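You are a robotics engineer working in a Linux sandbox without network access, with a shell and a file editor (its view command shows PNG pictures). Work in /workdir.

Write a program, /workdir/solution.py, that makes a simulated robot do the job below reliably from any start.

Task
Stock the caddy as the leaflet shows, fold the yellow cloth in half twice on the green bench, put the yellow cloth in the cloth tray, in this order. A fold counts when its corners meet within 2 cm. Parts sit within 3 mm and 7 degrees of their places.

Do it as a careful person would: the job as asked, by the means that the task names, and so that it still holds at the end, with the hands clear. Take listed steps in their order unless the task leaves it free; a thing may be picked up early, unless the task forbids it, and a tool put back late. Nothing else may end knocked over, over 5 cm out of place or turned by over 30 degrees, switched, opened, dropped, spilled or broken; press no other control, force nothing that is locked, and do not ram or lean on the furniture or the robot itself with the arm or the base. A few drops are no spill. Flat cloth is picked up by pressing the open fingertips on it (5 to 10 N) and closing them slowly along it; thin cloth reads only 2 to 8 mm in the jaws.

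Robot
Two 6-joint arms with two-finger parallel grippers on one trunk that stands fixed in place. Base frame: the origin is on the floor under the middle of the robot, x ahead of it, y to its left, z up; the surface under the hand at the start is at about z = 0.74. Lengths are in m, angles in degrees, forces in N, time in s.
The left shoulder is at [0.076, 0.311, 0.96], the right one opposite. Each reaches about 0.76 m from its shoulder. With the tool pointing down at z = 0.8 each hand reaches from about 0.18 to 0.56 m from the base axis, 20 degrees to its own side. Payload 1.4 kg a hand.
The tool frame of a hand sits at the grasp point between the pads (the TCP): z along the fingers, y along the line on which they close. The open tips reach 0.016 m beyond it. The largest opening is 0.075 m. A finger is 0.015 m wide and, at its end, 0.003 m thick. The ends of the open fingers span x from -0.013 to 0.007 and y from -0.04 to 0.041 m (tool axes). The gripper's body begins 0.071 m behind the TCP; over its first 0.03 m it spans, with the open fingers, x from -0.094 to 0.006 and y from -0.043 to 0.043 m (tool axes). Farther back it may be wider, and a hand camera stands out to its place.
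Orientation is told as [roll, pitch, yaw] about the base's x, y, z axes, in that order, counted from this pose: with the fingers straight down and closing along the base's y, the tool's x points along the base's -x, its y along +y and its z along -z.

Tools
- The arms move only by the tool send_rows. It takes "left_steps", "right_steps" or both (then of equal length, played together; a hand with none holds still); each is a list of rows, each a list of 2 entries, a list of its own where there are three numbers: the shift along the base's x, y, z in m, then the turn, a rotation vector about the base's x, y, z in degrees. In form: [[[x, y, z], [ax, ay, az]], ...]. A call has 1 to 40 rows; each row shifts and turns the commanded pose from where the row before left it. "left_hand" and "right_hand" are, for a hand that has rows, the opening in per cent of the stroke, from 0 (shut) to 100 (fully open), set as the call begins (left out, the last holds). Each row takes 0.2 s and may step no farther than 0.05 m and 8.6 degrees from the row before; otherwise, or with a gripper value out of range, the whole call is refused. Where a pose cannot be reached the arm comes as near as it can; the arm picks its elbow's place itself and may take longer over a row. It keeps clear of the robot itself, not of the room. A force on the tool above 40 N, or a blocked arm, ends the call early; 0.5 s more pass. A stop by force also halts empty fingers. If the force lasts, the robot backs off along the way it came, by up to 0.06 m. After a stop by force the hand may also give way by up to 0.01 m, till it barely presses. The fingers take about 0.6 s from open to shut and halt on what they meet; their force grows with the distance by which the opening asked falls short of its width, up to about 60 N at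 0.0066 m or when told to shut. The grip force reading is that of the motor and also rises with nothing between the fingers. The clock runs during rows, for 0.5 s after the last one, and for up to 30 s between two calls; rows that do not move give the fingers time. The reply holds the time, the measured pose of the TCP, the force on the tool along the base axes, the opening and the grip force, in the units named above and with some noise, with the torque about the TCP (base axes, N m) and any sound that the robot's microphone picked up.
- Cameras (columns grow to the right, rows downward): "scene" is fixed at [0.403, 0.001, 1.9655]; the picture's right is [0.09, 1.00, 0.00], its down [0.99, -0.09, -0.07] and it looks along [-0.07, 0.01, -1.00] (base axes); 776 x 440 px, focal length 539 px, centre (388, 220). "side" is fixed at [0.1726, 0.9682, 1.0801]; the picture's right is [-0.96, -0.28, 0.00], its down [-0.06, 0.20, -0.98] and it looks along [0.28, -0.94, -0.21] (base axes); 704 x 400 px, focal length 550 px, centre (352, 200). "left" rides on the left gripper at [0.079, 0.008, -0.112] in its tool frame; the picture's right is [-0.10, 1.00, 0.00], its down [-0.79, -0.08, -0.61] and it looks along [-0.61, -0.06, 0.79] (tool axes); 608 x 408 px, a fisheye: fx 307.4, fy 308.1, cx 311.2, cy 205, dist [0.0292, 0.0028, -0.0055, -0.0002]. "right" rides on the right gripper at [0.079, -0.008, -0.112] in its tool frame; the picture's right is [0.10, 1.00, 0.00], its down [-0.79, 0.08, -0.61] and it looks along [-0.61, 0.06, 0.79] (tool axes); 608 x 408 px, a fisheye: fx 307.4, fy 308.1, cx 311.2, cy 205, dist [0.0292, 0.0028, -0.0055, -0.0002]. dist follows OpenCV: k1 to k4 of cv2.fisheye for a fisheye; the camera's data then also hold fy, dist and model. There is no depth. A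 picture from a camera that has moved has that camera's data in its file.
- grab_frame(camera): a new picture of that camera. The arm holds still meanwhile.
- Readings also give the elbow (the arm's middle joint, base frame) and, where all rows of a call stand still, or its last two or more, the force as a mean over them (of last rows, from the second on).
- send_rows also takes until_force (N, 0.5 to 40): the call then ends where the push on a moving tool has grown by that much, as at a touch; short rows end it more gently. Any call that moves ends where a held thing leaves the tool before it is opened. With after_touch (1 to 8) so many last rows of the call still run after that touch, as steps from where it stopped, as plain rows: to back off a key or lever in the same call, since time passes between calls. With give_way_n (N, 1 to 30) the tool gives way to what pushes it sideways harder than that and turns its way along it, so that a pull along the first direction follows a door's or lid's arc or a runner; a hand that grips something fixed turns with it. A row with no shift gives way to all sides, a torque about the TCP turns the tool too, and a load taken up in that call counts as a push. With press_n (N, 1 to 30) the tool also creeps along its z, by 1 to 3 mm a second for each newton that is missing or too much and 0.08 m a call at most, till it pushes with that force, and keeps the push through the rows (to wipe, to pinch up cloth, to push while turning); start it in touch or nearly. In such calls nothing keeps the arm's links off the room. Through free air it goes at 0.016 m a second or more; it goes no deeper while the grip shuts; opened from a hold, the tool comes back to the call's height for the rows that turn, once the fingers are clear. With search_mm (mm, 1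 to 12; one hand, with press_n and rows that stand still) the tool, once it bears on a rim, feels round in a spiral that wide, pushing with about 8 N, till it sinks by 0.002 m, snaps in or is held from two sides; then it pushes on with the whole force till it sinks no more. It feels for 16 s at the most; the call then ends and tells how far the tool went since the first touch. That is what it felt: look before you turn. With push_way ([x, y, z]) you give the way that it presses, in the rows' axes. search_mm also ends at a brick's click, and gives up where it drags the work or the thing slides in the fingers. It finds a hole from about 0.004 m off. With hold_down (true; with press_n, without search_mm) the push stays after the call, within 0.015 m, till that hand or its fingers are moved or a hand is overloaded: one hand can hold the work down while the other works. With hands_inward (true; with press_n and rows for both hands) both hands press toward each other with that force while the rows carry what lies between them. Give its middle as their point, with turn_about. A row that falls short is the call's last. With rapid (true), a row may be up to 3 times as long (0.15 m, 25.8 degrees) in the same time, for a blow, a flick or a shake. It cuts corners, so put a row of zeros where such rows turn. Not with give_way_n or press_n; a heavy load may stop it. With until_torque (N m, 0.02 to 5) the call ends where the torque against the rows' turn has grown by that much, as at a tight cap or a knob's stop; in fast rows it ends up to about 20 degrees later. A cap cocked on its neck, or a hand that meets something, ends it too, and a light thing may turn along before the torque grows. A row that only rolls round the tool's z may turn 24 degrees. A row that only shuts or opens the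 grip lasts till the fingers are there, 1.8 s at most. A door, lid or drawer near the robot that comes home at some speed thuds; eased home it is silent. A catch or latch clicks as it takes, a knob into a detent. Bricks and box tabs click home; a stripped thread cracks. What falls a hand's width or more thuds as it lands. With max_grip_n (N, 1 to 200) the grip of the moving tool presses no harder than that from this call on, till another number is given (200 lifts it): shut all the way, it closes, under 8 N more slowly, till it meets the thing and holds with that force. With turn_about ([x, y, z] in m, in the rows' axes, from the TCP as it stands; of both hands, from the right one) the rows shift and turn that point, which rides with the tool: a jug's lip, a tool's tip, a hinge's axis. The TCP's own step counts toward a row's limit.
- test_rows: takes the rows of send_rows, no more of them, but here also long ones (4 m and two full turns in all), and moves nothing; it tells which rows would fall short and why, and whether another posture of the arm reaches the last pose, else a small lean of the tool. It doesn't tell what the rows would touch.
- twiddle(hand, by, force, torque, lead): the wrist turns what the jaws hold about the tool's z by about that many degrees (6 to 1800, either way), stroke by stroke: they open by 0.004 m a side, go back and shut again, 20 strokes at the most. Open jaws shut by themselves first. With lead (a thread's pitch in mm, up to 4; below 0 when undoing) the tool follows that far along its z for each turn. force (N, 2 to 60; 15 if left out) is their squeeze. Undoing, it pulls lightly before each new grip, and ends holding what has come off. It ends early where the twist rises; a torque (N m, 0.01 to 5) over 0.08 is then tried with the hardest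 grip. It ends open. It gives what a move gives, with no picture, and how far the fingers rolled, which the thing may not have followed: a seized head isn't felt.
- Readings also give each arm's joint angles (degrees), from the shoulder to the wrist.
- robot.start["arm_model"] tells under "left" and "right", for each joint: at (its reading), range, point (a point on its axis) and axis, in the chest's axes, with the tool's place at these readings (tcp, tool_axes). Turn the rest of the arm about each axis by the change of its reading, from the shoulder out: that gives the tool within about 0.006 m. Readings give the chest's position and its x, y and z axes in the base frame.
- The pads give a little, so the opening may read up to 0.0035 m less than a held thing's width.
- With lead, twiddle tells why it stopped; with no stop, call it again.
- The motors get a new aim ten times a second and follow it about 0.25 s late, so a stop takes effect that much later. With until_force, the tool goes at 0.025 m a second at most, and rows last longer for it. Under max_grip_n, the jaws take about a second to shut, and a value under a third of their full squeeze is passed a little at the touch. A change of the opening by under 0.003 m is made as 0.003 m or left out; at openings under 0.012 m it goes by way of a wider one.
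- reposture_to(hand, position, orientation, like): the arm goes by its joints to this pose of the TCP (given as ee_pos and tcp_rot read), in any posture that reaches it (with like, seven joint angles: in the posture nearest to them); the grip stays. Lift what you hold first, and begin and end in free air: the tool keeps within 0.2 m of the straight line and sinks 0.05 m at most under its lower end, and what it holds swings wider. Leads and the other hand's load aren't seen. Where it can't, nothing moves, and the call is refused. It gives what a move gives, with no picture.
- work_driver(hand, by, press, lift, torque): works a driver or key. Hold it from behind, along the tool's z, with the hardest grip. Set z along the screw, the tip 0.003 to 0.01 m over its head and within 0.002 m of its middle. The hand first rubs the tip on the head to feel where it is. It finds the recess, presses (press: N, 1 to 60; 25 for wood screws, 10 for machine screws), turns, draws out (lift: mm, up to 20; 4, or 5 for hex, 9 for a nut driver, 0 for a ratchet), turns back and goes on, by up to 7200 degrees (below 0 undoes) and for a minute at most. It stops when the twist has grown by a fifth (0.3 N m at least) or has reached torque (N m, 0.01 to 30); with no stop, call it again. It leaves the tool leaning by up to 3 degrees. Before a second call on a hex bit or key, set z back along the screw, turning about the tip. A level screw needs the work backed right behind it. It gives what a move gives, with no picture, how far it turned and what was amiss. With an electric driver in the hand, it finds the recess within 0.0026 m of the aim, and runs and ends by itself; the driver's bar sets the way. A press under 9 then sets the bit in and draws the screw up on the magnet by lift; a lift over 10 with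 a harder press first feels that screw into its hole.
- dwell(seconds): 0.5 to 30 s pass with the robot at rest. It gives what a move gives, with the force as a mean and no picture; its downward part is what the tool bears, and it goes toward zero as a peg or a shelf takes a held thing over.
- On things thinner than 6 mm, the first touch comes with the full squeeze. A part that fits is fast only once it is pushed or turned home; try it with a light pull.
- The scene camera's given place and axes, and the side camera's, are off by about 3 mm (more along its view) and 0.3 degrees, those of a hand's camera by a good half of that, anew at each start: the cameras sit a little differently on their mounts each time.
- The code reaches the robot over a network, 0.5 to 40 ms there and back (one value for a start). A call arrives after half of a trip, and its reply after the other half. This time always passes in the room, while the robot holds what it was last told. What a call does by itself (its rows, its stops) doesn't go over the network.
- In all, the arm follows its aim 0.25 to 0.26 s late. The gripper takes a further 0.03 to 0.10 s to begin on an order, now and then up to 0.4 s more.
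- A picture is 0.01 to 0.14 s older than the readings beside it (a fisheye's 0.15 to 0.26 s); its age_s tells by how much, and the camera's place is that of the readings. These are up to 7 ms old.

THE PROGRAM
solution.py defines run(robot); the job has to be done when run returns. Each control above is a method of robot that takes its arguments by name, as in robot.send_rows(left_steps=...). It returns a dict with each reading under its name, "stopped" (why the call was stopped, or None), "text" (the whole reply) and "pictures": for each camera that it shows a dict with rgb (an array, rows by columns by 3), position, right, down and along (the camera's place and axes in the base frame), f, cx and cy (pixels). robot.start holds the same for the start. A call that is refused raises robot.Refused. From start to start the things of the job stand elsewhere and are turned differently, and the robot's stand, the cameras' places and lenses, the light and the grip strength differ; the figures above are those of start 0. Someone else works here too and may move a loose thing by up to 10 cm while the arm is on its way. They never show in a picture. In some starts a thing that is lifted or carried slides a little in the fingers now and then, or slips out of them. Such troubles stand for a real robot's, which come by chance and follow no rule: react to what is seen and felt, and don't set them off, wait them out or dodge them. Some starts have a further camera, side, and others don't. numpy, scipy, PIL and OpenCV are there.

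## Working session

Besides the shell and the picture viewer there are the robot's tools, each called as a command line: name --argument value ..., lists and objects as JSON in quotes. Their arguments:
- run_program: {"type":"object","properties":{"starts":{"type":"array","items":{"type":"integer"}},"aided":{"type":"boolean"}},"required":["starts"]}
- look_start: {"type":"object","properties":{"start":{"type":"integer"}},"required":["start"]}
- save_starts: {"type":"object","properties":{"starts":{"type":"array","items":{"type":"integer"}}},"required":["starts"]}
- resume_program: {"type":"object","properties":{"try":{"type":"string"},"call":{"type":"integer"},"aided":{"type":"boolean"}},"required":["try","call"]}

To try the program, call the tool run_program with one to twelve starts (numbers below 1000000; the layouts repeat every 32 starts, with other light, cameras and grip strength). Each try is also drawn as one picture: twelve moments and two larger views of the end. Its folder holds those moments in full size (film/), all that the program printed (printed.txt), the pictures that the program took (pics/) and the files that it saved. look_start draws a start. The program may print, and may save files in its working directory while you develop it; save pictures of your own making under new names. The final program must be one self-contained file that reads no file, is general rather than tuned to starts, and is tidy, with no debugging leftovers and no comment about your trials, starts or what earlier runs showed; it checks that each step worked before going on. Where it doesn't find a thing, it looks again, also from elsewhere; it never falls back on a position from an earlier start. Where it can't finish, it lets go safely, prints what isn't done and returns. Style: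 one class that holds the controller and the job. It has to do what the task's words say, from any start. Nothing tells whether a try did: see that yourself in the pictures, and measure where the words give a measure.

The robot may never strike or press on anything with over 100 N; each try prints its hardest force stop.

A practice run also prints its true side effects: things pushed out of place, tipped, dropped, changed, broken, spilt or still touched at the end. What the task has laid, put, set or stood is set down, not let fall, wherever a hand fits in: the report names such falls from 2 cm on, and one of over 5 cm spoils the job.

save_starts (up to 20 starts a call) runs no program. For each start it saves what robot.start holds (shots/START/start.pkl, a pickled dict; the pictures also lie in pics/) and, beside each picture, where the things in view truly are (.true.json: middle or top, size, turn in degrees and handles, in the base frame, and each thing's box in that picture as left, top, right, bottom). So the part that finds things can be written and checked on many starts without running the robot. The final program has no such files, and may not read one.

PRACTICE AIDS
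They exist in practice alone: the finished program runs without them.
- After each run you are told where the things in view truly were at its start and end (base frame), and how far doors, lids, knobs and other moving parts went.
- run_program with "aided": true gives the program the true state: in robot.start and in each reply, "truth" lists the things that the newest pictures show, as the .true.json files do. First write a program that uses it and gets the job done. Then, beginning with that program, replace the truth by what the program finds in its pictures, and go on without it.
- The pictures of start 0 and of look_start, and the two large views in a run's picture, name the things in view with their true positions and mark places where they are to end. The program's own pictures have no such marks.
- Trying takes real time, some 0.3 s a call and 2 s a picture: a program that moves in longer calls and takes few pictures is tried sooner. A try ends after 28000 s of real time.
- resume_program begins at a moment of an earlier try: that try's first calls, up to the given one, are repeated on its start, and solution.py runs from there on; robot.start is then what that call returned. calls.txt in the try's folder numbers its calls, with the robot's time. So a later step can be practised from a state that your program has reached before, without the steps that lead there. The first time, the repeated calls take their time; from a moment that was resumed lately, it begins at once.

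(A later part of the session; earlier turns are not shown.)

View /workdir/v/a.png

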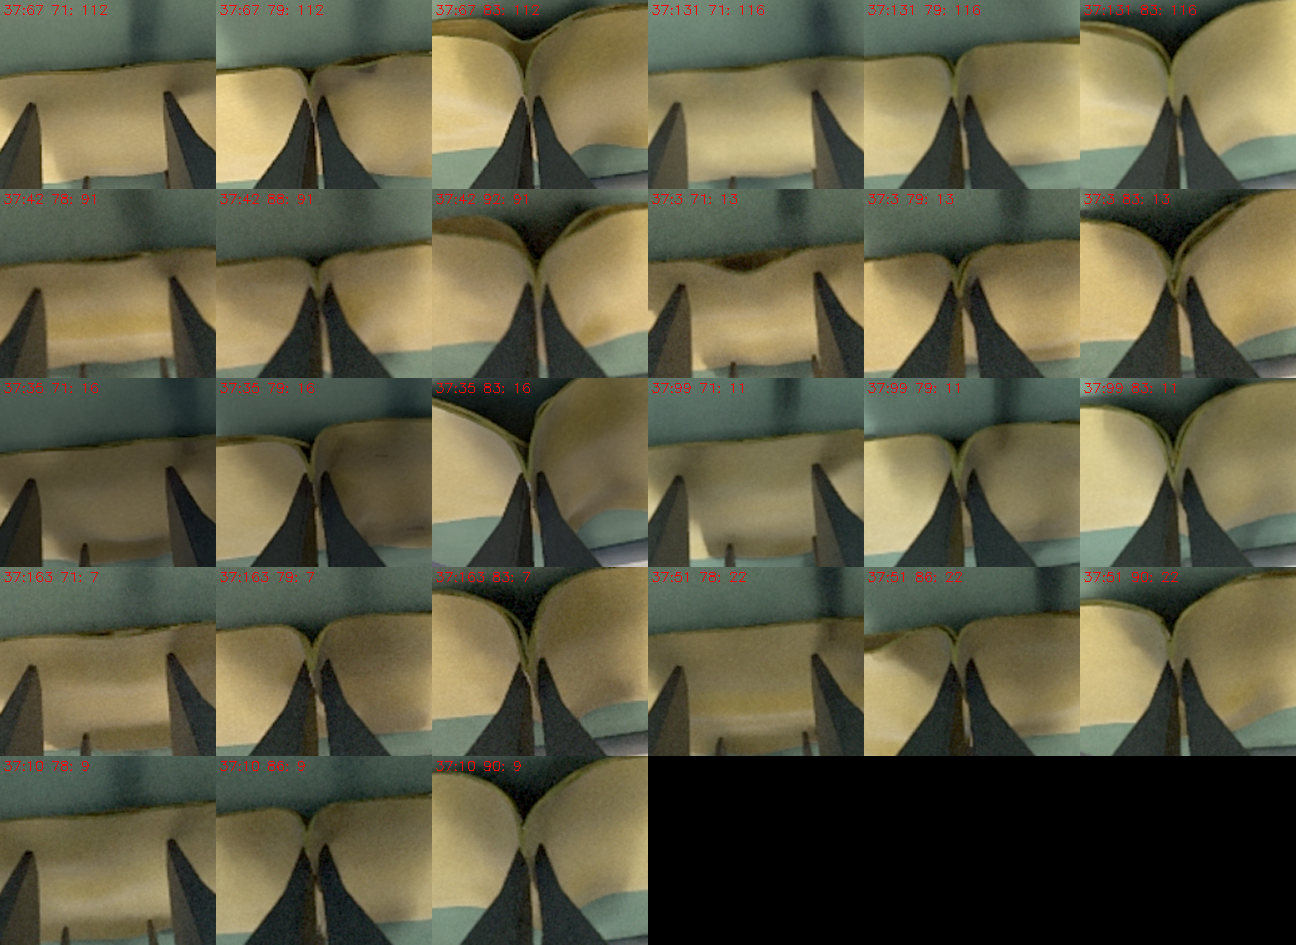

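```bash
cd /workdir; ls; ls src dev 2>/dev/null; wc -l src/*.py; cat src/build.sh
```

```text
__pycache__
dev
pics
runs
shots
solution.py
src
start0
v
dev:
V0.pkl
V1.pkl
aim.py
akin.py
an7.pkl
an7.py
an7b.py
armarm.py
armfit.py
armfit2.py
ba.py
bz.py
chev.py
col.py
cv.py
dbg.py
e1.py
e2.py
e3.py
e_cloth_21.txt
e_cloth_23.txt
e_cloth_28.txt
e_cloth_30.txt
e_cloth_33.txt
e_cloth_34.txt
e_cloth_35.txt
e_cloth_flip.txt
e_cloth_mid.txt
e_cloth_old.txt
e_cloth_z.txt
expbase.py
fake.py
geo.py
kin.py
lay.py
lay2.py
main.py
mk.py
mk21.py
models0.py
mont.py
moved.py
ov.py
ovm.py
ps.py
pv.py
queue.txt
r1.py
rect.py
show.py
sm.sh
snap23.py
snaps
sol23.py
t1.py
t1.sh
t1_flip.txt
t2.py
t3.sh
t4.py
t_cl.py
t_cplan.py
t_det.py
t_far.py
t_map.py
t_plan.py
tab.py
tab1.py
tab2.py
tab3.py
tents.py
tones.pkl
tones.py
tones2.py
tones3.py
v_.py
var.py
vis0.py
x1.py
x2.py
x3.py
x4.py
x5.py
yawchk.py

src:
a_geometry.py
b_vision.py
build.sh
c_core.py
d_caddy.py
e_cloth.py
  407 src/a_geometry.py
  315 src/b_vision.py
  354 src/c_core.py
  275 src/d_caddy.py
  424 src/e_cloth.py
 1775 total
#!/bin/bash
cd /workdir/src; cat a_*.py b_*.py $(ls c_*.py d_*.py e_*.py f_*.py 2>/dev/null) > ../dev/main.py
cat ../dev/main.py $(for f in "$@"; do echo ../dev/$f; done) > ../solution.py
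```

```bash
cd /workdir; cat src/a_geometry.py
```

```text
"""Stock the caddy, fold the yellow cloth in half twice and lay it in the cloth tray.

The things are found by their colours and located by fitting their edges in the pictures.
One Kalman filter holds their places together with the errors of the arms and cameras, so
every picture also calibrates the arm that took it. Lengths are in m and angles in radians,
except in the tables of shapes, which are in mm.
"""
import itertools
import re
from types import SimpleNamespace as Bag

import cv2
import numpy as np
from numpy.linalg import inv, norm
from scipy.spatial import cKDTree
from scipy.spatial.transform import Rotation

MM = 0.001
DEG = np.pi / 180
TABLE = 0.74
CELL = 4 * MM
UP = np.array([0.0, 0.0, 1.0])
HANDS = ("left", "right")


# ---------------------------------------------------------------- poses

def rot_x(angle):
    c, s = np.cos(angle), np.sin(angle)
    return np.array([[1, 0, 0], [0, c, -s], [0, s, c]])


def rot_y(angle):
    c, s = np.cos(angle), np.sin(angle)
    return np.array([[c, 0, s], [0, 1, 0], [-s, 0, c]])


def rot_z(angle):
    c, s = np.cos(angle), np.sin(angle)
    return np.array([[c, -s, 0], [s, c, 0], [0, 0, 1]])


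def turn(vector):
    return cv2.Rodrigues(np.asarray(vector, float))[0]


def turn_vector(matrix):
    return Rotation.from_matrix(matrix).as_rotvec()


def pose(position=(0, 0, 0), rotation=np.eye(3)):
    frame = np.eye(4)
    frame[:3, :3], frame[:3, 3] = rotation, position
    return frame


def apply(frame, points):
    return np.asarray(points) @ frame[:3, :3].T + frame[:3, 3]


def shifted(frame, shift):
    return pose(shift) @ frame


def nudge(twist):
    return pose(twist[:3], turn(twist[3:]))


def difference(start, end):
    """The twist, in the axes of start, that nudges start onto end."""
    step = inv(start) @ end
    return np.r_[step[:3, 3], turn_vector(step[:3, :3])]


def blend(start, end, share):
    return start @ nudge(share * difference(start, end))


def unit(vector):
    return vector / np.maximum(norm(vector, axis=-1, keepdims=True), 1e-9)


def bearing(vector):
    return np.arctan2(vector[1], vector[0])


def heading_vector(angle):
    return np.array([np.cos(angle), np.sin(angle), 0.0])


def wrap(angle, period=2 * np.pi):
    return (angle + period / 2) % period - period / 2


def lattice(*axes):
    return np.stack(np.meshgrid(*axes, indexing="ij"), -1).reshape(-1, len(axes))


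# ---------------------------------------------------------------- the arms

SHOULDER = {"left": np.array([0.06, 0.3, 0.96]), "right": np.array([0.06, -0.3, 0.96])}
SHOULDER_LINK, UPPER_ARM, FOREARM, WRIST_LINK = 0.02, 0.264, (0.245, 0.06), 0.0739
WRIST_TO_TCP = np.array([0.044, 0.0, 0.1663])
FINGERS_DOWN = np.diag([-1.0, 1.0, -1.0])
JOINT_LOW = np.array([-140, -80, -66, -84, -84, -114]) * DEG
JOINT_HIGH = np.array([140, 114, 82, 84, 84, 114]) * DEG
JOINT_LAG = np.array([0.25, 0.65, 0.45, 0.45, 0.35, 0.3]) * DEG
JOINT_STIFFNESS = np.array([80.0, 80.0, 80.0, 10.0, 10.0, 10.0])
STROKE = 0.075
FINGER_TIP = 0.016


def chain(hand, q):
    """The tool's pose, and each joint's axis and a point on it."""
    base = rot_z(q[0])
    pitch = base @ rot_y(q[1] + q[2] + q[3])
    shoulder = SHOULDER[hand] + SHOULDER_LINK * base[:, 0]
    elbow = shoulder + UPPER_ARM * (base @ rot_y(q[1]))[:, 2]
    knuckle = elbow + base @ rot_y(q[1] + q[2]) @ (FOREARM[0], 0, FOREARM[1])
    wrist = knuckle + WRIST_LINK * pitch[:, 0]
    rotation = pitch @ rot_z(q[4]) @ rot_x(q[5]) @ rot_y(np.pi / 2)
    axes = [UP, base[:, 1], base[:, 1], base[:, 1], pitch[:, 2], rotation[:, 2]]
    points = [SHOULDER[hand], shoulder, elbow, knuckle, wrist, wrist]
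    return pose(wrist + rotation @ WRIST_TO_TCP, rotation), np.array(axes), np.array(points)


def forward(hand, q):
    return chain(hand, q)[0]


def levers(hand, q, point):
    """How a point that rides with the tool moves with each joint, one row a joint."""
    tool, axes, points = chain(hand, q)
    return np.cross(axes, apply(tool, point) - points)


def inverse(hand, tool):
    """The joint angles for a pose; out of reach, those of a pose near it with a joint at its limit."""
    wrist = apply(tool, -WRIST_TO_TCP) - SHOULDER[hand]
    azimuth = bearing(wrist)
    r = rot_z(-azimuth) @ tool[:3, :3] @ rot_y(-np.pi / 2)
    pitch = np.arctan2(-r[2, 0], r[0, 0])
    out = norm(wrist[:2]) - SHOULDER_LINK - WRIST_LINK * np.cos(pitch)
    up = wrist[2] + WRIST_LINK * np.sin(pitch)
    fore, crook = np.hypot(*FOREARM), np.arctan2(*FOREARM)
    bend = np.arccos(np.clip((out ** 2 + up ** 2 - UPPER_ARM ** 2 - fore ** 2) / (2 * UPPER_ARM * fore), -1, 1))
    elbow = np.clip(bend - crook, JOINT_LOW[2], JOINT_HIGH[2])
    shoulder = np.arctan2(out, up) - np.arctan2(fore * np.sin(elbow + crook), UPPER_ARM + fore * np.cos(elbow + crook))
    return np.clip([azimuth, shoulder, elbow, wrap(pitch - shoulder - elbow), np.arcsin(np.clip(r[1, 0], -1, 1)),
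                    np.arctan2(-r[1, 2], r[1, 1])], JOINT_LOW, JOINT_HIGH)


def joint_margin(q):
    return min((q - JOINT_LOW).min(), (JOINT_HIGH - q).min())


def leaning(heading, tilt):
    """The tool's axes with the fingers leaning from straight down toward a heading."""
    return rot_z(heading) @ rot_y(-tilt) @ FINGERS_DOWN


def read_tool(reply, hand):
    angles = Rotation.from_euler("xyz", reply[hand + "_tcp_rot"], degrees=True)
    return pose(reply[hand + "_ee_pos"], angles.as_matrix() @ FINGERS_DOWN)


def row_between(start, end):
    return np.array([end[:3, 3] - start[:3, 3], turn_vector(end[:3, :3] @ start[:3, :3].T) / DEG])


def straight(hand, start, end, count=None):
    """Joint angles along the straight way between two poses."""
    count = count or int(norm(end[:3, 3] - start[:3, 3]) / 0.03) + 1
    return [inverse(hand, blend(start, end, k / count)) for k in range(1, count + 1)]


# The gripper in its tool frame, in mm: a finger as (z, back edge, thickness), the rest as boxes.
FINGER = np.array([[-66, -97, 25], [-55, -97, 25], [-45, -78, 23], [-30, -52, 17], [-10, -35, 9], [16, -13, 3]])
FINGER_FRONT = 7
HAND_BOXES = np.array([[[-97, -50, -108], [7, 50, -64]],
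                       [[-80, -36, -215], [-8, 36, -108]],
                       [[7, -19, -135], [91, 19, -100]]])
HAND_CAMERA = np.array([0.079, 0.0, -0.112])


def hand_distance(points, opening):
    """Distance from the gripper of points given in its tool frame."""
    points = points / MM
    x, y, z = points[..., 0], abs(points[..., 1]) - opening / MM / 2, points[..., 2]
    back, thickness = (np.interp(z, FINGER[:, 0], FINGER[:, k]) for k in (1, 2))
    gaps = [np.stack([np.maximum(0.75 * (back - x), x - FINGER_FRONT), np.maximum(-y, y - thickness),
                      np.maximum(FINGER[0, 0] - z, z - FINGER[-1, 0])], -1)]
    gaps += [np.maximum(low - points, points - high) for low, high in HAND_BOXES]
    gaps = np.array(gaps)
    return (norm(np.maximum(gaps, 0), axis=-1) + np.minimum(gaps.max(-1), 0)).min(0) * MM


def body_margin(hand, tool):
    """How far the hand's camera and fingers stay outside the zone round the robot's own body."""
    margins = []
    for point, keep_off in ((apply(tool, HAND_CAMERA), 0.0), (tool[:3, 3], -0.02)):
        margins += [max(point[0] - 0.195, point[2] - 0.935) - keep_off,
                    norm(point[:2] - SHOULDER[hand][:2]) - 0.115, norm(point[:2]) - 0.17]
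    back = apply(tool, lattice((-0.09,), (-0.045, 0.045), (-0.07, -0.215)))
    return min(*margins, np.max([back[:, 0] - 0.14, abs(back[:, 1]) - 0.17, back[:, 2] - 0.96], 0).min())


def hand_hulls(opening):
    """Corners of convex pieces that together cover the gripper, in its tool frame."""
    hulls = [lattice(*box.T) for box in HAND_BOXES]
    for side, k in itertools.product((-1, 1), range(len(FINGER) - 1)):
        hulls.append(np.array([[x, side * (opening / MM / 2 + y), z] for z, back, thickness in FINGER[k:k + 2]
                               for x in (back, FINGER_FRONT) for y in (0, thickness)]))
    return [hull * MM for hull in hulls]


SHUT_HAND, OPEN_HAND = (np.concatenate(hand_hulls(opening)) for opening in (0, STROKE))


def hand_corners(opening):
    return SHUT_HAND + opening / STROKE * (OPEN_HAND - SHUT_HAND)


def hands_apart(first, second):
    """The gap between two grippers at these poses."""
    return min(hand_distance(apply(inv(a) @ b, SHUT_HAND), 0).min() for a, b in ((first, second), (second, first)))


def strain_of(hand, tool, opening, obstacles):
    """How awkward a pose of a hand is; infinite if it is out of reach or too tight."""
    heights = apply(tool, hand_corners(opening))[:, 2] - TABLE
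    if heights.min() < 2 * MM or body_margin(hand, tool) < 0:
        return np.inf
    q = inverse(hand, tool)
    margin = min(joint_margin(q), joint_margin(inverse(hand, shifted(tool, 0.04 * UP))))
    if margin < 1.5 * DEG:
        return np.inf
    near = obstacles[norm(obstacles - tool[:3, 3], axis=1) < 0.2]
    room = min(hand_distance(apply(inv(tool), near), opening).min(initial=1), heights[:8 * len(HAND_BOXES)].min())
    if room < MM:
        return np.inf
    sight = np.linspace(apply(tool, HAND_CAMERA), tool[:3, 3] - 0.03 * UP, 12)[:-2]
    blocked = norm(near[:, None] - sight, axis=2).min(initial=1) < 12 * MM
    return (10 * MM / room) ** 2 + (8 * DEG / margin) ** 2 + blocked + norm(q[4:]) ** 2 / 2


def arm_hulls(hand, q, opening):
    """Corners of convex pieces that together cover an arm, in the base frame."""
    tool, _, joints = chain(hand, q)
    cube = lattice(*[(-0.04, 0.04)] * 3) @ rot_z(q[0]).T
    return ([apply(tool, hull) for hull in hand_hulls(opening)]
            + [np.r_[start + cube, end + cube] for start, end in zip(joints[1:4], joints[2:5])])


# ---------------------------------------------------------------- the things

def solid(profile, at=(0, 0), half=None, bore=None, marks=None):
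    """An upright solid from its (radius, height) profile: round, or a box grown by the radius.

    marks lists the profile's corners that show as lines even where they are not on the outline.
    """
    return Bag(profile=np.array(profile) * MM, at=np.array(at) * MM, marks=marks,
               half=None if half is None else np.array(half) * MM, bore=None if bore is None else bore * MM)


def distance(shape, points):
    """Roughly the signed distance of points from a shape, which is a list of solids."""
    nearest = np.full(points.shape[:-1], np.inf)
    for part in shape:
        x, y, z = points[..., 0] - part.at[0], points[..., 1] - part.at[1], points[..., 2]
        r = np.hypot(x, y) if part.half is None else np.maximum(abs(x) - part.half[0], abs(y) - part.half[1])
        side = r - np.interp(z, part.profile[:, 1], part.profile[:, 0])
        if part.bore is not None:
            side = np.maximum(side, part.bore - r)
        ends = np.maximum(part.profile[0, 1] - z, z - part.profile[-1, 1])
        nearest = np.minimum(nearest, np.maximum(side, ends))
    return nearest


def midpoints(start, end, step):
    count = max(1, round(norm(end - start) / step))
    return start + (np.arange(count)[:, None] + 0.5) / count * (end - start)


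def loop(part, radius, height, step):
    """Points round a solid at one height, and the level directions that point out of it."""
    if part.half is None:
        count = max(4, round(2 * np.pi * radius / step))
        angles = 2 * np.pi * np.arange(count) / count
        out = np.c_[np.cos(angles), np.sin(angles)]
        points = radius * out
    else:
        corners = np.array([[1, 1], [-1, 1], [-1, -1], [1, -1]]) * (part.half + radius)
        sides = [midpoints(corners[k - 1], corners[k], step) for k in range(4)]
        out = np.repeat([[1, 0], [0, 1], [-1, 0], [0, -1]], [len(side) for side in sides], 0)
        points = np.concatenate(sides)
    return np.c_[points + part.at, np.full(len(points), height)], np.c_[out, np.zeros(len(out))]


def skin(shape, step):
    """Evenly spread points on a shape's outside, and their normals."""
    points, normals = [], []
    for part in shape:
        inner = part.bore if part.bore is not None else 0.0 if part.half is None else -part.half.min()
        outline = np.r_[part.profile, [[inner, part.profile[-1, 1]]]]
        for start, end in zip(outline, outline[1:]):
            outward, upward = unit(end - start)[::-1] * (1, -1)
            for radius, height in midpoints(start, end, step):
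                ring, out = loop(part, radius, height, step)
                points.append(ring)
                normals.append(outward * out + upward * UP)
    points, normals = np.concatenate(points), np.concatenate(normals)
    bare = distance(shape, points + 0.5 * MM * normals) > 0
    return points[bare], normals[bare]


def edges(shape, eye, step):
    """Points on the creases, marks and outlines of a shape as seen from eye, and their directions."""
    points, directions = [], []

    def add_line(start, end):
        points.append(midpoints(start, end, step))
        directions.append(np.tile(unit(end - start), (len(points[-1]), 1)))

    for part in shape:
        low, high = part.profile[0, 1], part.profile[-1, 1]
        toward = eye[:2] - part.at
        slopes = np.diff(np.r_[[[0, low]], part.profile, [[0, high]]], axis=0)
        bores = [] if part.bore is None else [(part.bore, low), (part.bore, high)]
        for k, (radius, height) in enumerate([*part.profile, *bores]):
            ring, out = loop(part, radius, height, step)
            if part.marks is not None and k not in part.marks:
                before, after = (rise * (out[:, :2] @ toward - radius) - run * (eye[2] - height)
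                                 for run, rise in slopes[k:k + 2])
                ring, out = ring[before * after < 0], out[before * after < 0]
            points.append(ring)
            directions.append(np.cross(UP, out))
        for (r0, z0), (r1, z1) in zip(part.profile, part.profile[1:]):
            if part.half is not None:
                for sign in lattice((-1, 1), (-1, 1)):
                    add_line(np.r_[part.at + sign * (part.half + r0), z0], np.r_[part.at + sign * (part.half + r1), z1])
            elif z1 - z0 > MM:
                cosine = (r0 + (r1 - r0) * (eye[2] - z0) / (z1 - z0)) / max(norm(toward), 1e-9)
                for side in (-1, 1) if abs(cosine) < 1 else ():
                    out = heading_vector(bearing(toward) + side * np.arccos(cosine))
                    add_line(np.r_[part.at, z0] + r0 * out, np.r_[part.at, z1] + r1 * out)
    return np.concatenate(points), np.concatenate(directions)


def hidden(points, eye, bodies):
    """Which points lie behind any of the bodies, each a (kind, pose), as seen from eye."""
    rays = unit(eye - points)
    steps = np.r_[np.arange(1.2, 40, 1.2), np.arange(40, 200, 3)] * MM
    covered = np.zeros(len(points), bool)
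    for kind, frame in bodies:
        offset = apply(frame, kind.middle) - points
        passing = norm(offset - rays * np.maximum((offset * rays).sum(1, keepdims=True), 0), axis=1)
        near = np.flatnonzero((passing < kind.reach) & ~covered)
        probes = apply(inv(frame), points[near, None] + steps[:, None] * rays[near, None])
        covered[near] = (distance(kind.shape, probes.astype(np.float32)) < -0.25 * MM).any(1)
    return covered


def kind_of(shape, paint, step=5 * MM, squeeze=25, **more):
    """A kind of thing. paint lists (colour, lowest, highest) bands of its surface, the telling one first."""
    points, normals = skin(shape, step)
    low, high = points.min(0), points.max(0)
    bands = [(colour, (points[:, 2] >= start * MM) & (points[:, 2] <= end * MM)) for colour, start, end in paint]
    return Bag(shape=shape, points=points, normals=normals, bands=bands, middle=(low + high) / 2,
               reach=norm(high - low) / 2 + step, height=high[2], round=shape[0].half is None,
               half=np.maximum(high, -low)[:2], squeeze=squeeze, **more)


FLOOR, RIM, WALL = 10.5, 33.5, 3
ITEMS = {
    "tissue pack": kind_of(
        [solid([(0, 0), (0, 70)], half=(9.9, 25.9))],
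        [("blue", 0, 71)], socket=(60, 30), holds=(54, 60, 66)),
    "dropper bottle": kind_of(
        [solid([(14.2, 0), (15.8, 2), (15.8, 25), (15.8, 50.5), (8.3, 63.5)], marks=(2, 3)),
         solid([(9.6, 63.5), (9.6, 77.5)], marks=(0,)), solid([(4.9, 77.5), (4.9, 95)], marks=())],
        [("brown", 51, 63), ("murky", 0, 24), ("label", 26, 49), ("black", 64, 96)], socket=(0, 30), holds=(47, 52)),
    "air blower": kind_of(
        [solid([(18.5, 0), (21.3, 2.7), (21.3, 50.7), (18.7, 62.8), (7.8, 74.6)], marks=()),
         solid([(5.4, 74.6), (1.7, 115)], marks=(0,))],
        [("red", 0, 73)], squeeze=10, socket=(-66, 30), holds=(49, 54)),
    "finger cot jar": kind_of(
        [solid([(18.8, 0), (18.8, 49)], marks=()), solid([(19.8, 49), (19.8, 60)])],
        [("orange", 50, 61), ("label", 0, 48)], socket=(60, -34.3), holds=(50, 56)),
    "swab tube": kind_of(
        [solid([(10.8, 0), (10.8, 63)], marks=()), solid([(11.8, 63), (11.8, 78)])],
        [("green", 64, 79), ("label", 38, 60)], step=4 * MM, socket=(0, -34.3), holds=(67, 73)),
    "inspection torch": kind_of(
        [solid([(8.7, 0), (8.7, 53.6)], marks=()), solid([(10.5, 53.6), (10.5, 70)])],
        [("purple", 0, 52), ("white", 69.5, 71)], step=4 * MM, socket=(-66, -34.3), holds=(58, 65)),
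}
LEAFLET_STEPS = (("tissue pack", "dropper bottle", "air blower"), ("finger cot jar", "swab tube", "inspection torch"))
BORES = {"dropper bottle": 17.3, "air blower": 22.7, "finger cot jar": 20.2, "swab tube": 12.2, "inspection torch": 10.1}
CADDY = kind_of(
    [solid([(0, 0), (0, FLOOR)], half=(97.8, 63.6)),
     solid([(WALL, FLOOR), (WALL, RIM)], ITEMS["tissue pack"].socket, half=(11.2, 27.2), bore=0),
     *(solid([(bore + WALL, FLOOR), (bore + WALL, RIM)], ITEMS[name].socket, bore=bore) for name, bore in BORES.items())],
    [("grey", 0, 40)], step=9 * MM)
TRAY = kind_of(
    [solid([(0, 0), (0, 4)], half=(104, 104), marks=()), solid([(5, 0), (5, 22)], half=(104, 104), bore=0)],
    [("white", 0, 30)], step=16 * MM)
KINDS = {"caddy": CADDY, "tray": TRAY, **ITEMS}
```

```bash
cd /workdir; cat src/c_core.py
```

```text
# ---------------------------------------------------------------- the job

# Standard deviations of an arm's errors: joint offsets, play, sag for each m of lever,
# what wanders with the posture, and the twist of the camera on its mount.
ARM_DOUBT = np.array([[1.6 * DEG] * 6, [0.15 * DEG] * 5 + [0.4 * DEG], [0.01 * DEG] + [2.5 * DEG] * 2 + [6 * DEG] * 3,
                      [0.2 * DEG] * 6, [1.5 * MM] * 3 + [0.2 * DEG] * 3])
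USUAL_PLAY = np.array([0.25, 0.1, 0.15, 0.15, 0.2, 0.3]) * DEG
SCENE_DOUBT = np.array([3 * MM, 3 * MM, 6 * MM] + [0.3 * DEG] * 3)
HAND_WEIGHT_AT = np.array([-0.035, 0.0, -0.1])
SHEET = 0.296
TIP = np.array([0.006, 0.0, FINGER_TIP])
SIDE = {"left": 1, "right": -1}
WORK_PLACE = np.array([0.42, -0.04])
# By the number of folds made: how high the cloth's corners stand in mm, and where in its frame the hands press to slide it.
CORNER_HEIGHTS = ((2, 2, 2, 2), (10, 10, 4, 4), (14, 14, 9, 9))
PRESS_SPOTS = (((-0.08, 0.11, 0), (-0.08, -0.11, 0)), ((-0.105, 0.03, 0), (0.105, -0.025, 0)))
P = dict(w=(0.046, 0.046), f=(10, 12), g=(5, 5, 15), firm=(200, 200), pull=(3.5, 3.5), stretch=(0.008, 0.006), tent=(0.016, 0.02), lift=(0.005, 0.007),
         low=0.008, hang=0.16, sweep=(0.08, 0.08, 0.06), roll=(45, 45), spot=-0.10, spread=(0.03, 0.03),
         inset=((0.014, 0.014), (0.018, 0.014)), tilts=(((15, 22, 30, 38),) * 2, ((35,), (35,))), slide=(6, 6, 6), rel=0.025,
         scoop=8, over=0.006, deep=0.034, roll3=(30, 15), rub=4, arm=0.105, past=0.016, high=0.05, span=0.06, tow=0.012)
STILL = [[0.0] * 3] * 2
# Grasps as (the fingers' tilt against the item's axis in degrees, how far the TCP stays off that axis in mm).
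UPRIGHT_GRASPS = [(tilt, 0) for tilt in (10, 0, 16, 22, 28, 32, 36, 40, 44, 48, 54)]
LYING_GRASPS = [(tilt, back) for back in (2, 6, 10, 14) for tilt in (58, 64, -50, -56, 90, -90)]


class Job:
    """Moves the arms, keeps track of the things, and does the steps of the job.

    A step that goes wrong raises RuntimeError; the loop round it looks again and tries anew.
    """

    def __init__(self, robot):
        self.robot = robot
        sizes = {"scene": 6, **dict.fromkeys(HANDS, ARM_DOUBT.size), **dict.fromkeys(KINDS, 6), "cloth": 12}
        ends = np.cumsum(list(sizes.values()))
        self.slot = {name: slice(end - size, end) for (name, size), end in zip(sizes.items(), ends)}
        self.errors = np.zeros(ends[-1])
        self.doubt = np.diag(np.r_[SCENE_DOUBT, ARM_DOUBT.ravel(), ARM_DOUBT.ravel(), np.zeros(6 * len(KINDS) + 12)] ** 2)
        pictures = robot.start["pictures"]
        self.scene_pose = camera_pose(pictures["scene"])
        self.tone = dict.fromkeys(("scene", *HANDS), np.array([-0.2, -0.18, 4.6], np.float32))
        self.arms, self.things, self.leaflet, self.view, self.overview = {}, {}, None, None, None
        self.cloth, self.cloth_yaw, self.folds, self.ground = None, 0.0, 0, TABLE
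        for hand in HANDS:
            tool = read_tool(robot.start, hand)
            q = inverse(hand, tool)
            self.arms[hand] = Bag(q=q, aim=tool, way=np.zeros(6), slack=np.zeros(6), opening=STROKE,
                                  mount=inv(tool) @ camera_pose(pictures[hand]))
            self.errors[self.slot[hand]].reshape(5, 6)[1] = USUAL_PLAY
            self.note_joints(hand, q)

    # ---- where things are

    def link_error(self, hand, errors, slack, lever):
        offset, play, sag, wander, _ = errors[self.slot[hand]].reshape(5, 6)
        return offset - play * slack + sag * lever + wander

    def joints(self, hand, errors=None):
        """The true joint angles of an arm."""
        arm = self.arms[hand]
        return arm.q + self.link_error(hand, self.errors if errors is None else errors, arm.slack, arm.lever)

    def frame(self, name, errors=None):
        """The true pose of a hand's tool or of a thing; None is the base."""
        errors = self.errors if errors is None else errors
        if name is None:
            return np.eye(4)
        if name in HANDS:
            return forward(name, self.joints(name, errors))
        thing = self.things[name]
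        return self.frame(thing.parent, errors) @ thing.local @ nudge(errors[self.slot[name]])

    def eye(self, camera, errors=None):
        errors = self.errors if errors is None else errors
        mounted = self.scene_pose if camera == "scene" else self.frame(camera, errors) @ self.arms[camera].mount
        return mounted @ nudge(errors[self.slot[camera]][-6:])

    def sensitivity(self, function, *names):
        """How the pose that function makes of the errors twists with each one that bears on the names."""
        columns, names = set(), list(names)
        for name in filter(None, names):
            columns.update(range(len(self.errors))[self.slot[name]])
            names += [self.things[name].parent] if name in self.things else []
        now, matrix = function(self.errors), np.zeros((6, len(self.errors)))
        for column in columns:
            step = inv(now) @ function(self.errors + 1e-6 * (np.arange(len(self.errors)) == column))
            matrix[:, column] = step[[0, 1, 2, 2, 0, 1], [3, 3, 3, 1, 2, 0]] / 1e-6
        return matrix

    def enter(self, name, parent, frame, doubt):
        """Starts afresh on a thing that is at about this pose."""
        slot = self.slot[name]
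        self.things[name] = Bag(parent=parent, local=inv(self.frame(parent)) @ frame)
        self.errors[slot] = self.doubt[slot] = self.doubt[:, slot] = 0
        self.doubt[slot, slot] = doubt

    def attach(self, name, parent):
        """From now on the thing rides with a hand or the caddy, or with None stands on the bench."""
        def local(errors):
            return inv(self.frame(parent, errors)) @ self.frame(name, errors)

        change = np.eye(len(self.errors))
        change[self.slot[name]] = self.sensitivity(local, name, parent)
        self.things[name] = Bag(parent=parent, local=local(self.errors))
        self.errors[self.slot[name]] = 0
        self.doubt = change @ self.doubt @ change.T

    def loosen(self, name, doubt):
        self.doubt[self.slot[name], self.slot[name]] += doubt

    def bodies(self, *but):
        return [(KINDS[name], self.frame(name)) for name in self.things if name not in but]

    def children(self, parent):
        return [name for name, thing in self.things.items() if thing.parent == parent]

    # ---- looking

    def measure(self, camera, name, extra=None):
        """Fits a thing to the newest picture and, if that convinces, learns from it.

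        extra is further doubt about the thing's pose, which is kept only if the fit convinces.
        """
        def relative(errors):
            return inv(self.eye(camera, errors)) @ self.frame(name, errors)

        kind, view, frame = KINDS[name], self.view, self.frame(name)
        view.pose = self.eye(camera)
        sight = apply(inv(frame), view.pose[:3, 3]) - kind.middle
        if norm(project(view, apply(frame, kind.middle)) - view.centre) > 420 or camera in HANDS and norm(sight) > 0.42:
            return None
        extra = np.zeros((6, 6)) if extra is None else extra
        matrix = self.sensitivity(relative, camera, name)
        blur = 0.3 * norm(sight) / view.focal[0]
        flaw = np.diag([blur ** 2] * 3 + [(blur / kind.reach) ** 2] * 3)
        flaw[:3, :3] += np.outer(sight, sight) * (blur / kind.reach) ** 2 * 4
        prior = matrix @ self.doubt @ matrix.T + extra + flaw
        fit = register(view, kind, frame, prior, self.bodies(name))
        if convincing(fit) and fit.surprise < 6:
            self.loosen(name, extra)
            gain = self.doubt @ matrix.T @ inv(prior)
            linear = relative(self.errors) @ nudge(fit.twist)
            self.errors += gain @ fit.twist
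            self.errors += gain @ (difference(relative(self.errors), linear) - flaw @ inv(prior) @ fit.twist)
            self.doubt -= gain @ (prior - fit.covariance) @ gain.T
            self.doubt = (self.doubt + self.doubt.T) / 2
            view.seen[name], view.pose = fit, self.eye(camera)
        return fit

    def take_picture(self, camera):
        picture = self.robot.grab_frame(camera=camera)["pictures"][camera]
        if camera in HANDS:
            self.note_joints(camera, inverse(camera, camera_pose(picture) @ inv(self.arms[camera].mount)))
        view = self.view = view_of(picture, self.tone[camera])
        self.tone[camera], view.pose, view.seen, view.camera = view.tone, self.eye(camera), {}, camera
        hulls = [self.leaflet] if camera == "scene" and self.leaflet is not None else []
        for hand, arm in self.arms.items():
            if hand == camera:
                view.shade = 0.8
                own = hand_hulls(arm.gap)
                hulls += [apply(self.frame(hand), hull) for hull in own[:1] + own[len(HAND_BOXES):]]
            else:
                hulls += arm_hulls(hand, self.joints(hand), arm.gap)
        mask_out(view, hulls)

    def look(self, camera):
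        """Takes a picture and measures the known things in it. Gives the names of those seen."""
        self.take_picture(camera)
        for name in KINDS:
            if name in self.things and self.things[name].parent in HANDS:
                self.measure_held(camera, name)
            elif name in self.things and (name != "tray" or camera == "scene"):
                self.measure(camera, name, resting_doubt(self.frame(name), 0.25 * MM, 0.1 * DEG, tipping=0))
        return set(self.view.seen)

    def measure_held(self, camera, name):
        """Measures a thing in the fingers, allowing for ever larger slides until a fit convinces."""
        if camera != self.things[name].parent:
            return
        closing = self.frame(name)[:3, :3].T @ self.frame(camera)[:3, 1]
        grip = apply(inv(self.frame(name)), self.frame(camera)[:3, 3])
        pivoting = np.r_[np.cross(grip, closing), closing]
        for slide, swing in ((0.5 * MM, 0.7 * DEG), (4 * MM, 4 * DEG), (8 * MM, 10 * DEG)):
            extra = np.diag(np.square([0.3 * slide] * 2 + [slide] + [0.2 * swing] * 3))
            self.measure(camera, name, extra + np.outer(pivoting, pivoting) * swing ** 2)
            if name in self.view.seen:
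                return

    def find(self, name, within=None, lying=False, better_than=0.0):
        """Searches the newest picture for a thing on the bench: everywhere, or within a distance of its last place."""
        step = (8 if name in ("caddy", "tray") else 5) * MM
        if within is not None:
            places = apply(self.frame(name), KINDS[name].middle)[:2] + lattice(*[np.arange(-within, within, step)] * 2)
        else:
            places = lattice(np.arange(0.18, 0.82, step), np.arange(-0.78 if name == "tray" else -0.2, 0.75, step))
        if self.leaflet is not None:
            behind = unit(self.leaflet[2] - self.leaflet[0])[:2]
            places = places[(places - self.leaflet[0, :2]) @ behind < -0.01]
        fit = detect(self.view, KINDS[name], places, self.bodies(name, *self.children(name)), lying)
        if fit is None or fit.quality < better_than:
            return False
        yaw = 0 if KINDS[name].round and not lying else 5 * DEG
        self.enter(name, None, fit.pose, resting_doubt(fit.pose, 10 * MM, yaw))
        self.measure(self.view.camera, name)
        return True

    # ---- moving

    def note_joints(self, hand, q, turned_at=None):
        """Takes in a new reading of the motors; turned_at is where each one last set out in its present way."""
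        arm, wander = self.arms[hand], self.slot[hand].start + 18 + np.arange(6)
        play = np.maximum(self.errors[self.slot[hand]][6:12], 0.1 * DEG)
        since, slack = turned_at or (arm.q, arm.slack)
        kept = np.exp(-norm(q - arm.q) / (30 * DEG))
        self.errors[wander] *= kept
        self.doubt[wander] *= kept
        self.doubt[:, wander] *= kept
        self.doubt[wander, wander] += (1 - kept ** 2) * ARM_DOUBT[3] ** 2 + (0.05 * DEG) ** 2
        arm.q, arm.slack = q, np.clip(slack + (q - since) / play, -1, 1)
        arm.lever = -levers(hand, q, HAND_WEIGHT_AT)[:, 2]
        arm.gap = getattr(arm, "gap", STROKE)

    def note_reply(self, reply, turned_at=None):
        for hand, arm in self.arms.items():
            self.note_joints(hand, inverse(hand, read_tool(reply, hand)), (turned_at or {}).get(hand))
            arm.gap, arm.force = reply[hand + "_finger_gap"], np.array(reply[hand + "_ft_force"])

    def take_aim(self, hand):
        """Makes the commanded pose, which is unknown at first and after a stop, the present one."""
        arm = self.arms[hand]
        arm.aim = forward(hand, arm.q)
        angles = Rotation.from_matrix(arm.aim[:3, :3] @ FINGERS_DOWN).as_euler("xyz", degrees=True)
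        try:
            self.note_reply(self.robot.reposture_to(hand=hand, position=arm.aim[:3, 3].tolist(), orientation=angles.tolist()))
        except self.robot.Refused:
            pass

    def send(self, rows, turned_at=None, fumbling=False, **options):
        """Plays rows, given for each hand. A call that ends early is a setback, unless fumbling fingers just lose touch."""
        for first in range(0, len(next(iter(rows.values()))), 40):
            reply = self.robot.send_rows(**{hand + "_steps": steps[first:first + 40] for hand, steps in rows.items()},
                                         **options)
            short = np.array(re.findall(r"short by ([\d.]+) m and ([\d.]+) degrees", reply["text"]), float)
            if reply["stopped"] or "out of reach" in reply["text"]:
                self.note_reply(reply)
                for hand in rows:
                    self.take_aim(hand)
                if fumbling and "left the tool" in (reply["stopped"] or ""):
                    return
                if reply["stopped"] or not short.size or (short > (0.008, 6)).any():
                    raise RuntimeError(reply["stopped"] or "a pose is out of reach")
                return
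        self.note_reply(reply, turned_at)

    def follow(self, paths, pace=0.04, push=None, pushing=False, settle=1, **options):
        """Moves the hands together through equally many true joint angles, by at most pace in a row.

        The commands lead the joints by their friction and play. push gives the force that each
        hand's fingertips are to bear on something at the end or, with pushing, all along.
        """
        aims, turned_at = {}, {}
        for hand, path in paths.items():
            arm, before = self.arms[hand], self.joints(hand)
            since, slack, aims[hand] = arm.q.copy(), arm.slack.copy(), [arm.aim]
            for q in path:
                way = np.clip(arm.way + (q - before) / (0.08 * DEG), -1, 1)
                motors = q - self.link_error(hand, self.errors, way, -levers(hand, q, HAND_WEIGHT_AT)[:, 2])
                turning = (way * arm.way < 0) & (q is not path[0])
                since[turning], slack[turning] = (before - q + motors)[turning], arm.way[turning]
                arm.way, before = way, q
                lead = JOINT_LAG * way
                if push is not None and (pushing or q is path[-1]):
                    lead = lead + levers(hand, q, TIP) @ push[hand] / JOINT_STIFFNESS
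                aims[hand].append(forward(hand, motors + lead))
            arm.aim, turned_at[hand] = aims[hand][-1], (since, slack)
        rows = {hand: [] for hand in paths}
        for k in range(len(next(iter(paths.values())))):
            steps = {hand: row_between(aims[hand][k], aims[hand][k + 1]) for hand in paths}
            count = int(max(max(norm(shift) / pace, norm(spin) / 8) for shift, spin in steps.values())) + 1
            for hand, step in steps.items():
                rows[hand] += [(step / count).tolist()] * count
        self.send({hand: steps + [STILL] * settle for hand, steps in rows.items()}, turned_at, **options)

    def move(self, goals, **options):
        """Moves the hands straight to true poses."""
        count = int(max(norm(goal[:3, 3] - self.frame(hand)[:3, 3]) for hand, goal in goals.items()) / 0.03) + 1
        self.follow({hand: straight(hand, self.frame(hand), goal, count) for hand, goal in goals.items()}, **options)

    def grip(self, openings, force=200, rows=2, **options):
        for hand, opening in openings.items():
            self.arms[hand].opening = min(opening, STROKE)
        self.send({hand: [STILL] * rows for hand in openings}, max_grip_n=force, **options,
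                  **{hand + "_hand": 100 * self.arms[hand].opening / STROKE for hand in openings})

    def obstacles(self, *but):
        """Points on everything that stands on the bench."""
        points = [apply(self.frame(name), KINDS[name].points) for name, thing in self.things.items()
                  if name not in but and thing.parent not in HANDS]
        if self.leaflet is not None:
            points += [midpoints(low, high, 0.02) for low, high in
                       zip(np.linspace(*self.leaflet[:2], 22), np.linspace(*self.leaflet[2:], 22))]
        return np.concatenate(points + [np.zeros((1, 3))])

    def room(self, hand, tool, obstacles):
        """The clearance of a hand, and of what it carries, at a pose."""
        near = obstacles[norm(obstacles - tool[:3, 3], axis=1) < 0.22]
        gaps = [hand_distance(apply(inv(tool), near), self.arms[hand].gap).min(initial=1),
                apply(tool, hand_corners(self.arms[hand].gap))[:, 2].min() - TABLE]
        for name in self.children(hand):
            carried = tool @ inv(self.frame(hand)) @ self.frame(name)
            gaps += [distance(KINDS[name].shape, apply(inv(carried), near)).min(initial=1),
                     apply(carried, KINDS[name].points)[:, 2].min() - TABLE]
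        return min(gaps)

    def way_to(self, hand, goal):
        """Joint angles up from here, across as low as is clear of the things, and down to the goal."""
        start, obstacles, best = self.frame(hand), self.obstacles(), None
        for height in np.arange(min(start[2, 3], goal[2, 3]), 1.06, 0.02):
            ends = [shifted(end, max(height - end[2, 3], 0) * UP) for end in (start, goal)]
            first, last = (inverse(hand, end) for end in ends)
            across = np.linspace(first, last, int(abs(last - first).max() / (5 * DEG)) + 2)
            tools = [forward(hand, q) for q in across]
            spare = min(min(self.room(hand, tool, obstacles) - 0.022, body_margin(hand, tool) + 0.005) for tool in tools)
            if best is None or spare > best[0]:
                rise = straight(hand, start, ends[0]) if height > start[2, 3] else []
                descent = straight(hand, ends[1], goal) if height > goal[2, 3] else []
                best = spare, rise + list(across[1:]) + descent
            if spare > 0:
                break
        return best[1]

    def travel(self, goals):
        """Takes the hands to true poses over everything that stands in between."""
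        paths = {hand: self.way_to(hand, goal) for hand, goal in goals.items()}
        count = max(len(path) for path in paths.values())
        self.follow({hand: path + [path[-1].copy() for _ in range(count - len(path))] for hand, path in paths.items()})

    def park(self, *hands):
        """Draws the hands back beside the shoulders: out of the scene camera's way, yet clear of the wall on the right."""
        headings = {"left": 80 * DEG, "right": -52 * DEG}
        self.travel({hand: pose(SHOULDER[hand] + 0.23 * heading_vector(headings[hand]) + 0.02 * UP,
                                leaning(headings[hand], 10 * DEG)) for hand in hands})

    def peer(self, hand, place, side=0.0):
        """Looks at a place on the bench from above, with the fingers just beyond it and out of the way."""
        toward = place - SHOULDER[hand]
        tilt, short = (np.interp(norm(toward[:2]), (0.42, 0.62), span) for span in ((10 * DEG, 30 * DEG), (0.03, 0.12)))
        heading = bearing(toward) + side
        position = SHOULDER[hand] + np.clip(norm(toward[:2]) - short, 0.25, 0.55) * heading_vector(heading) - 0.04 * UP
        self.travel({hand: pose(position, leaning(heading, tilt))})
        return self.look(hand)
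```

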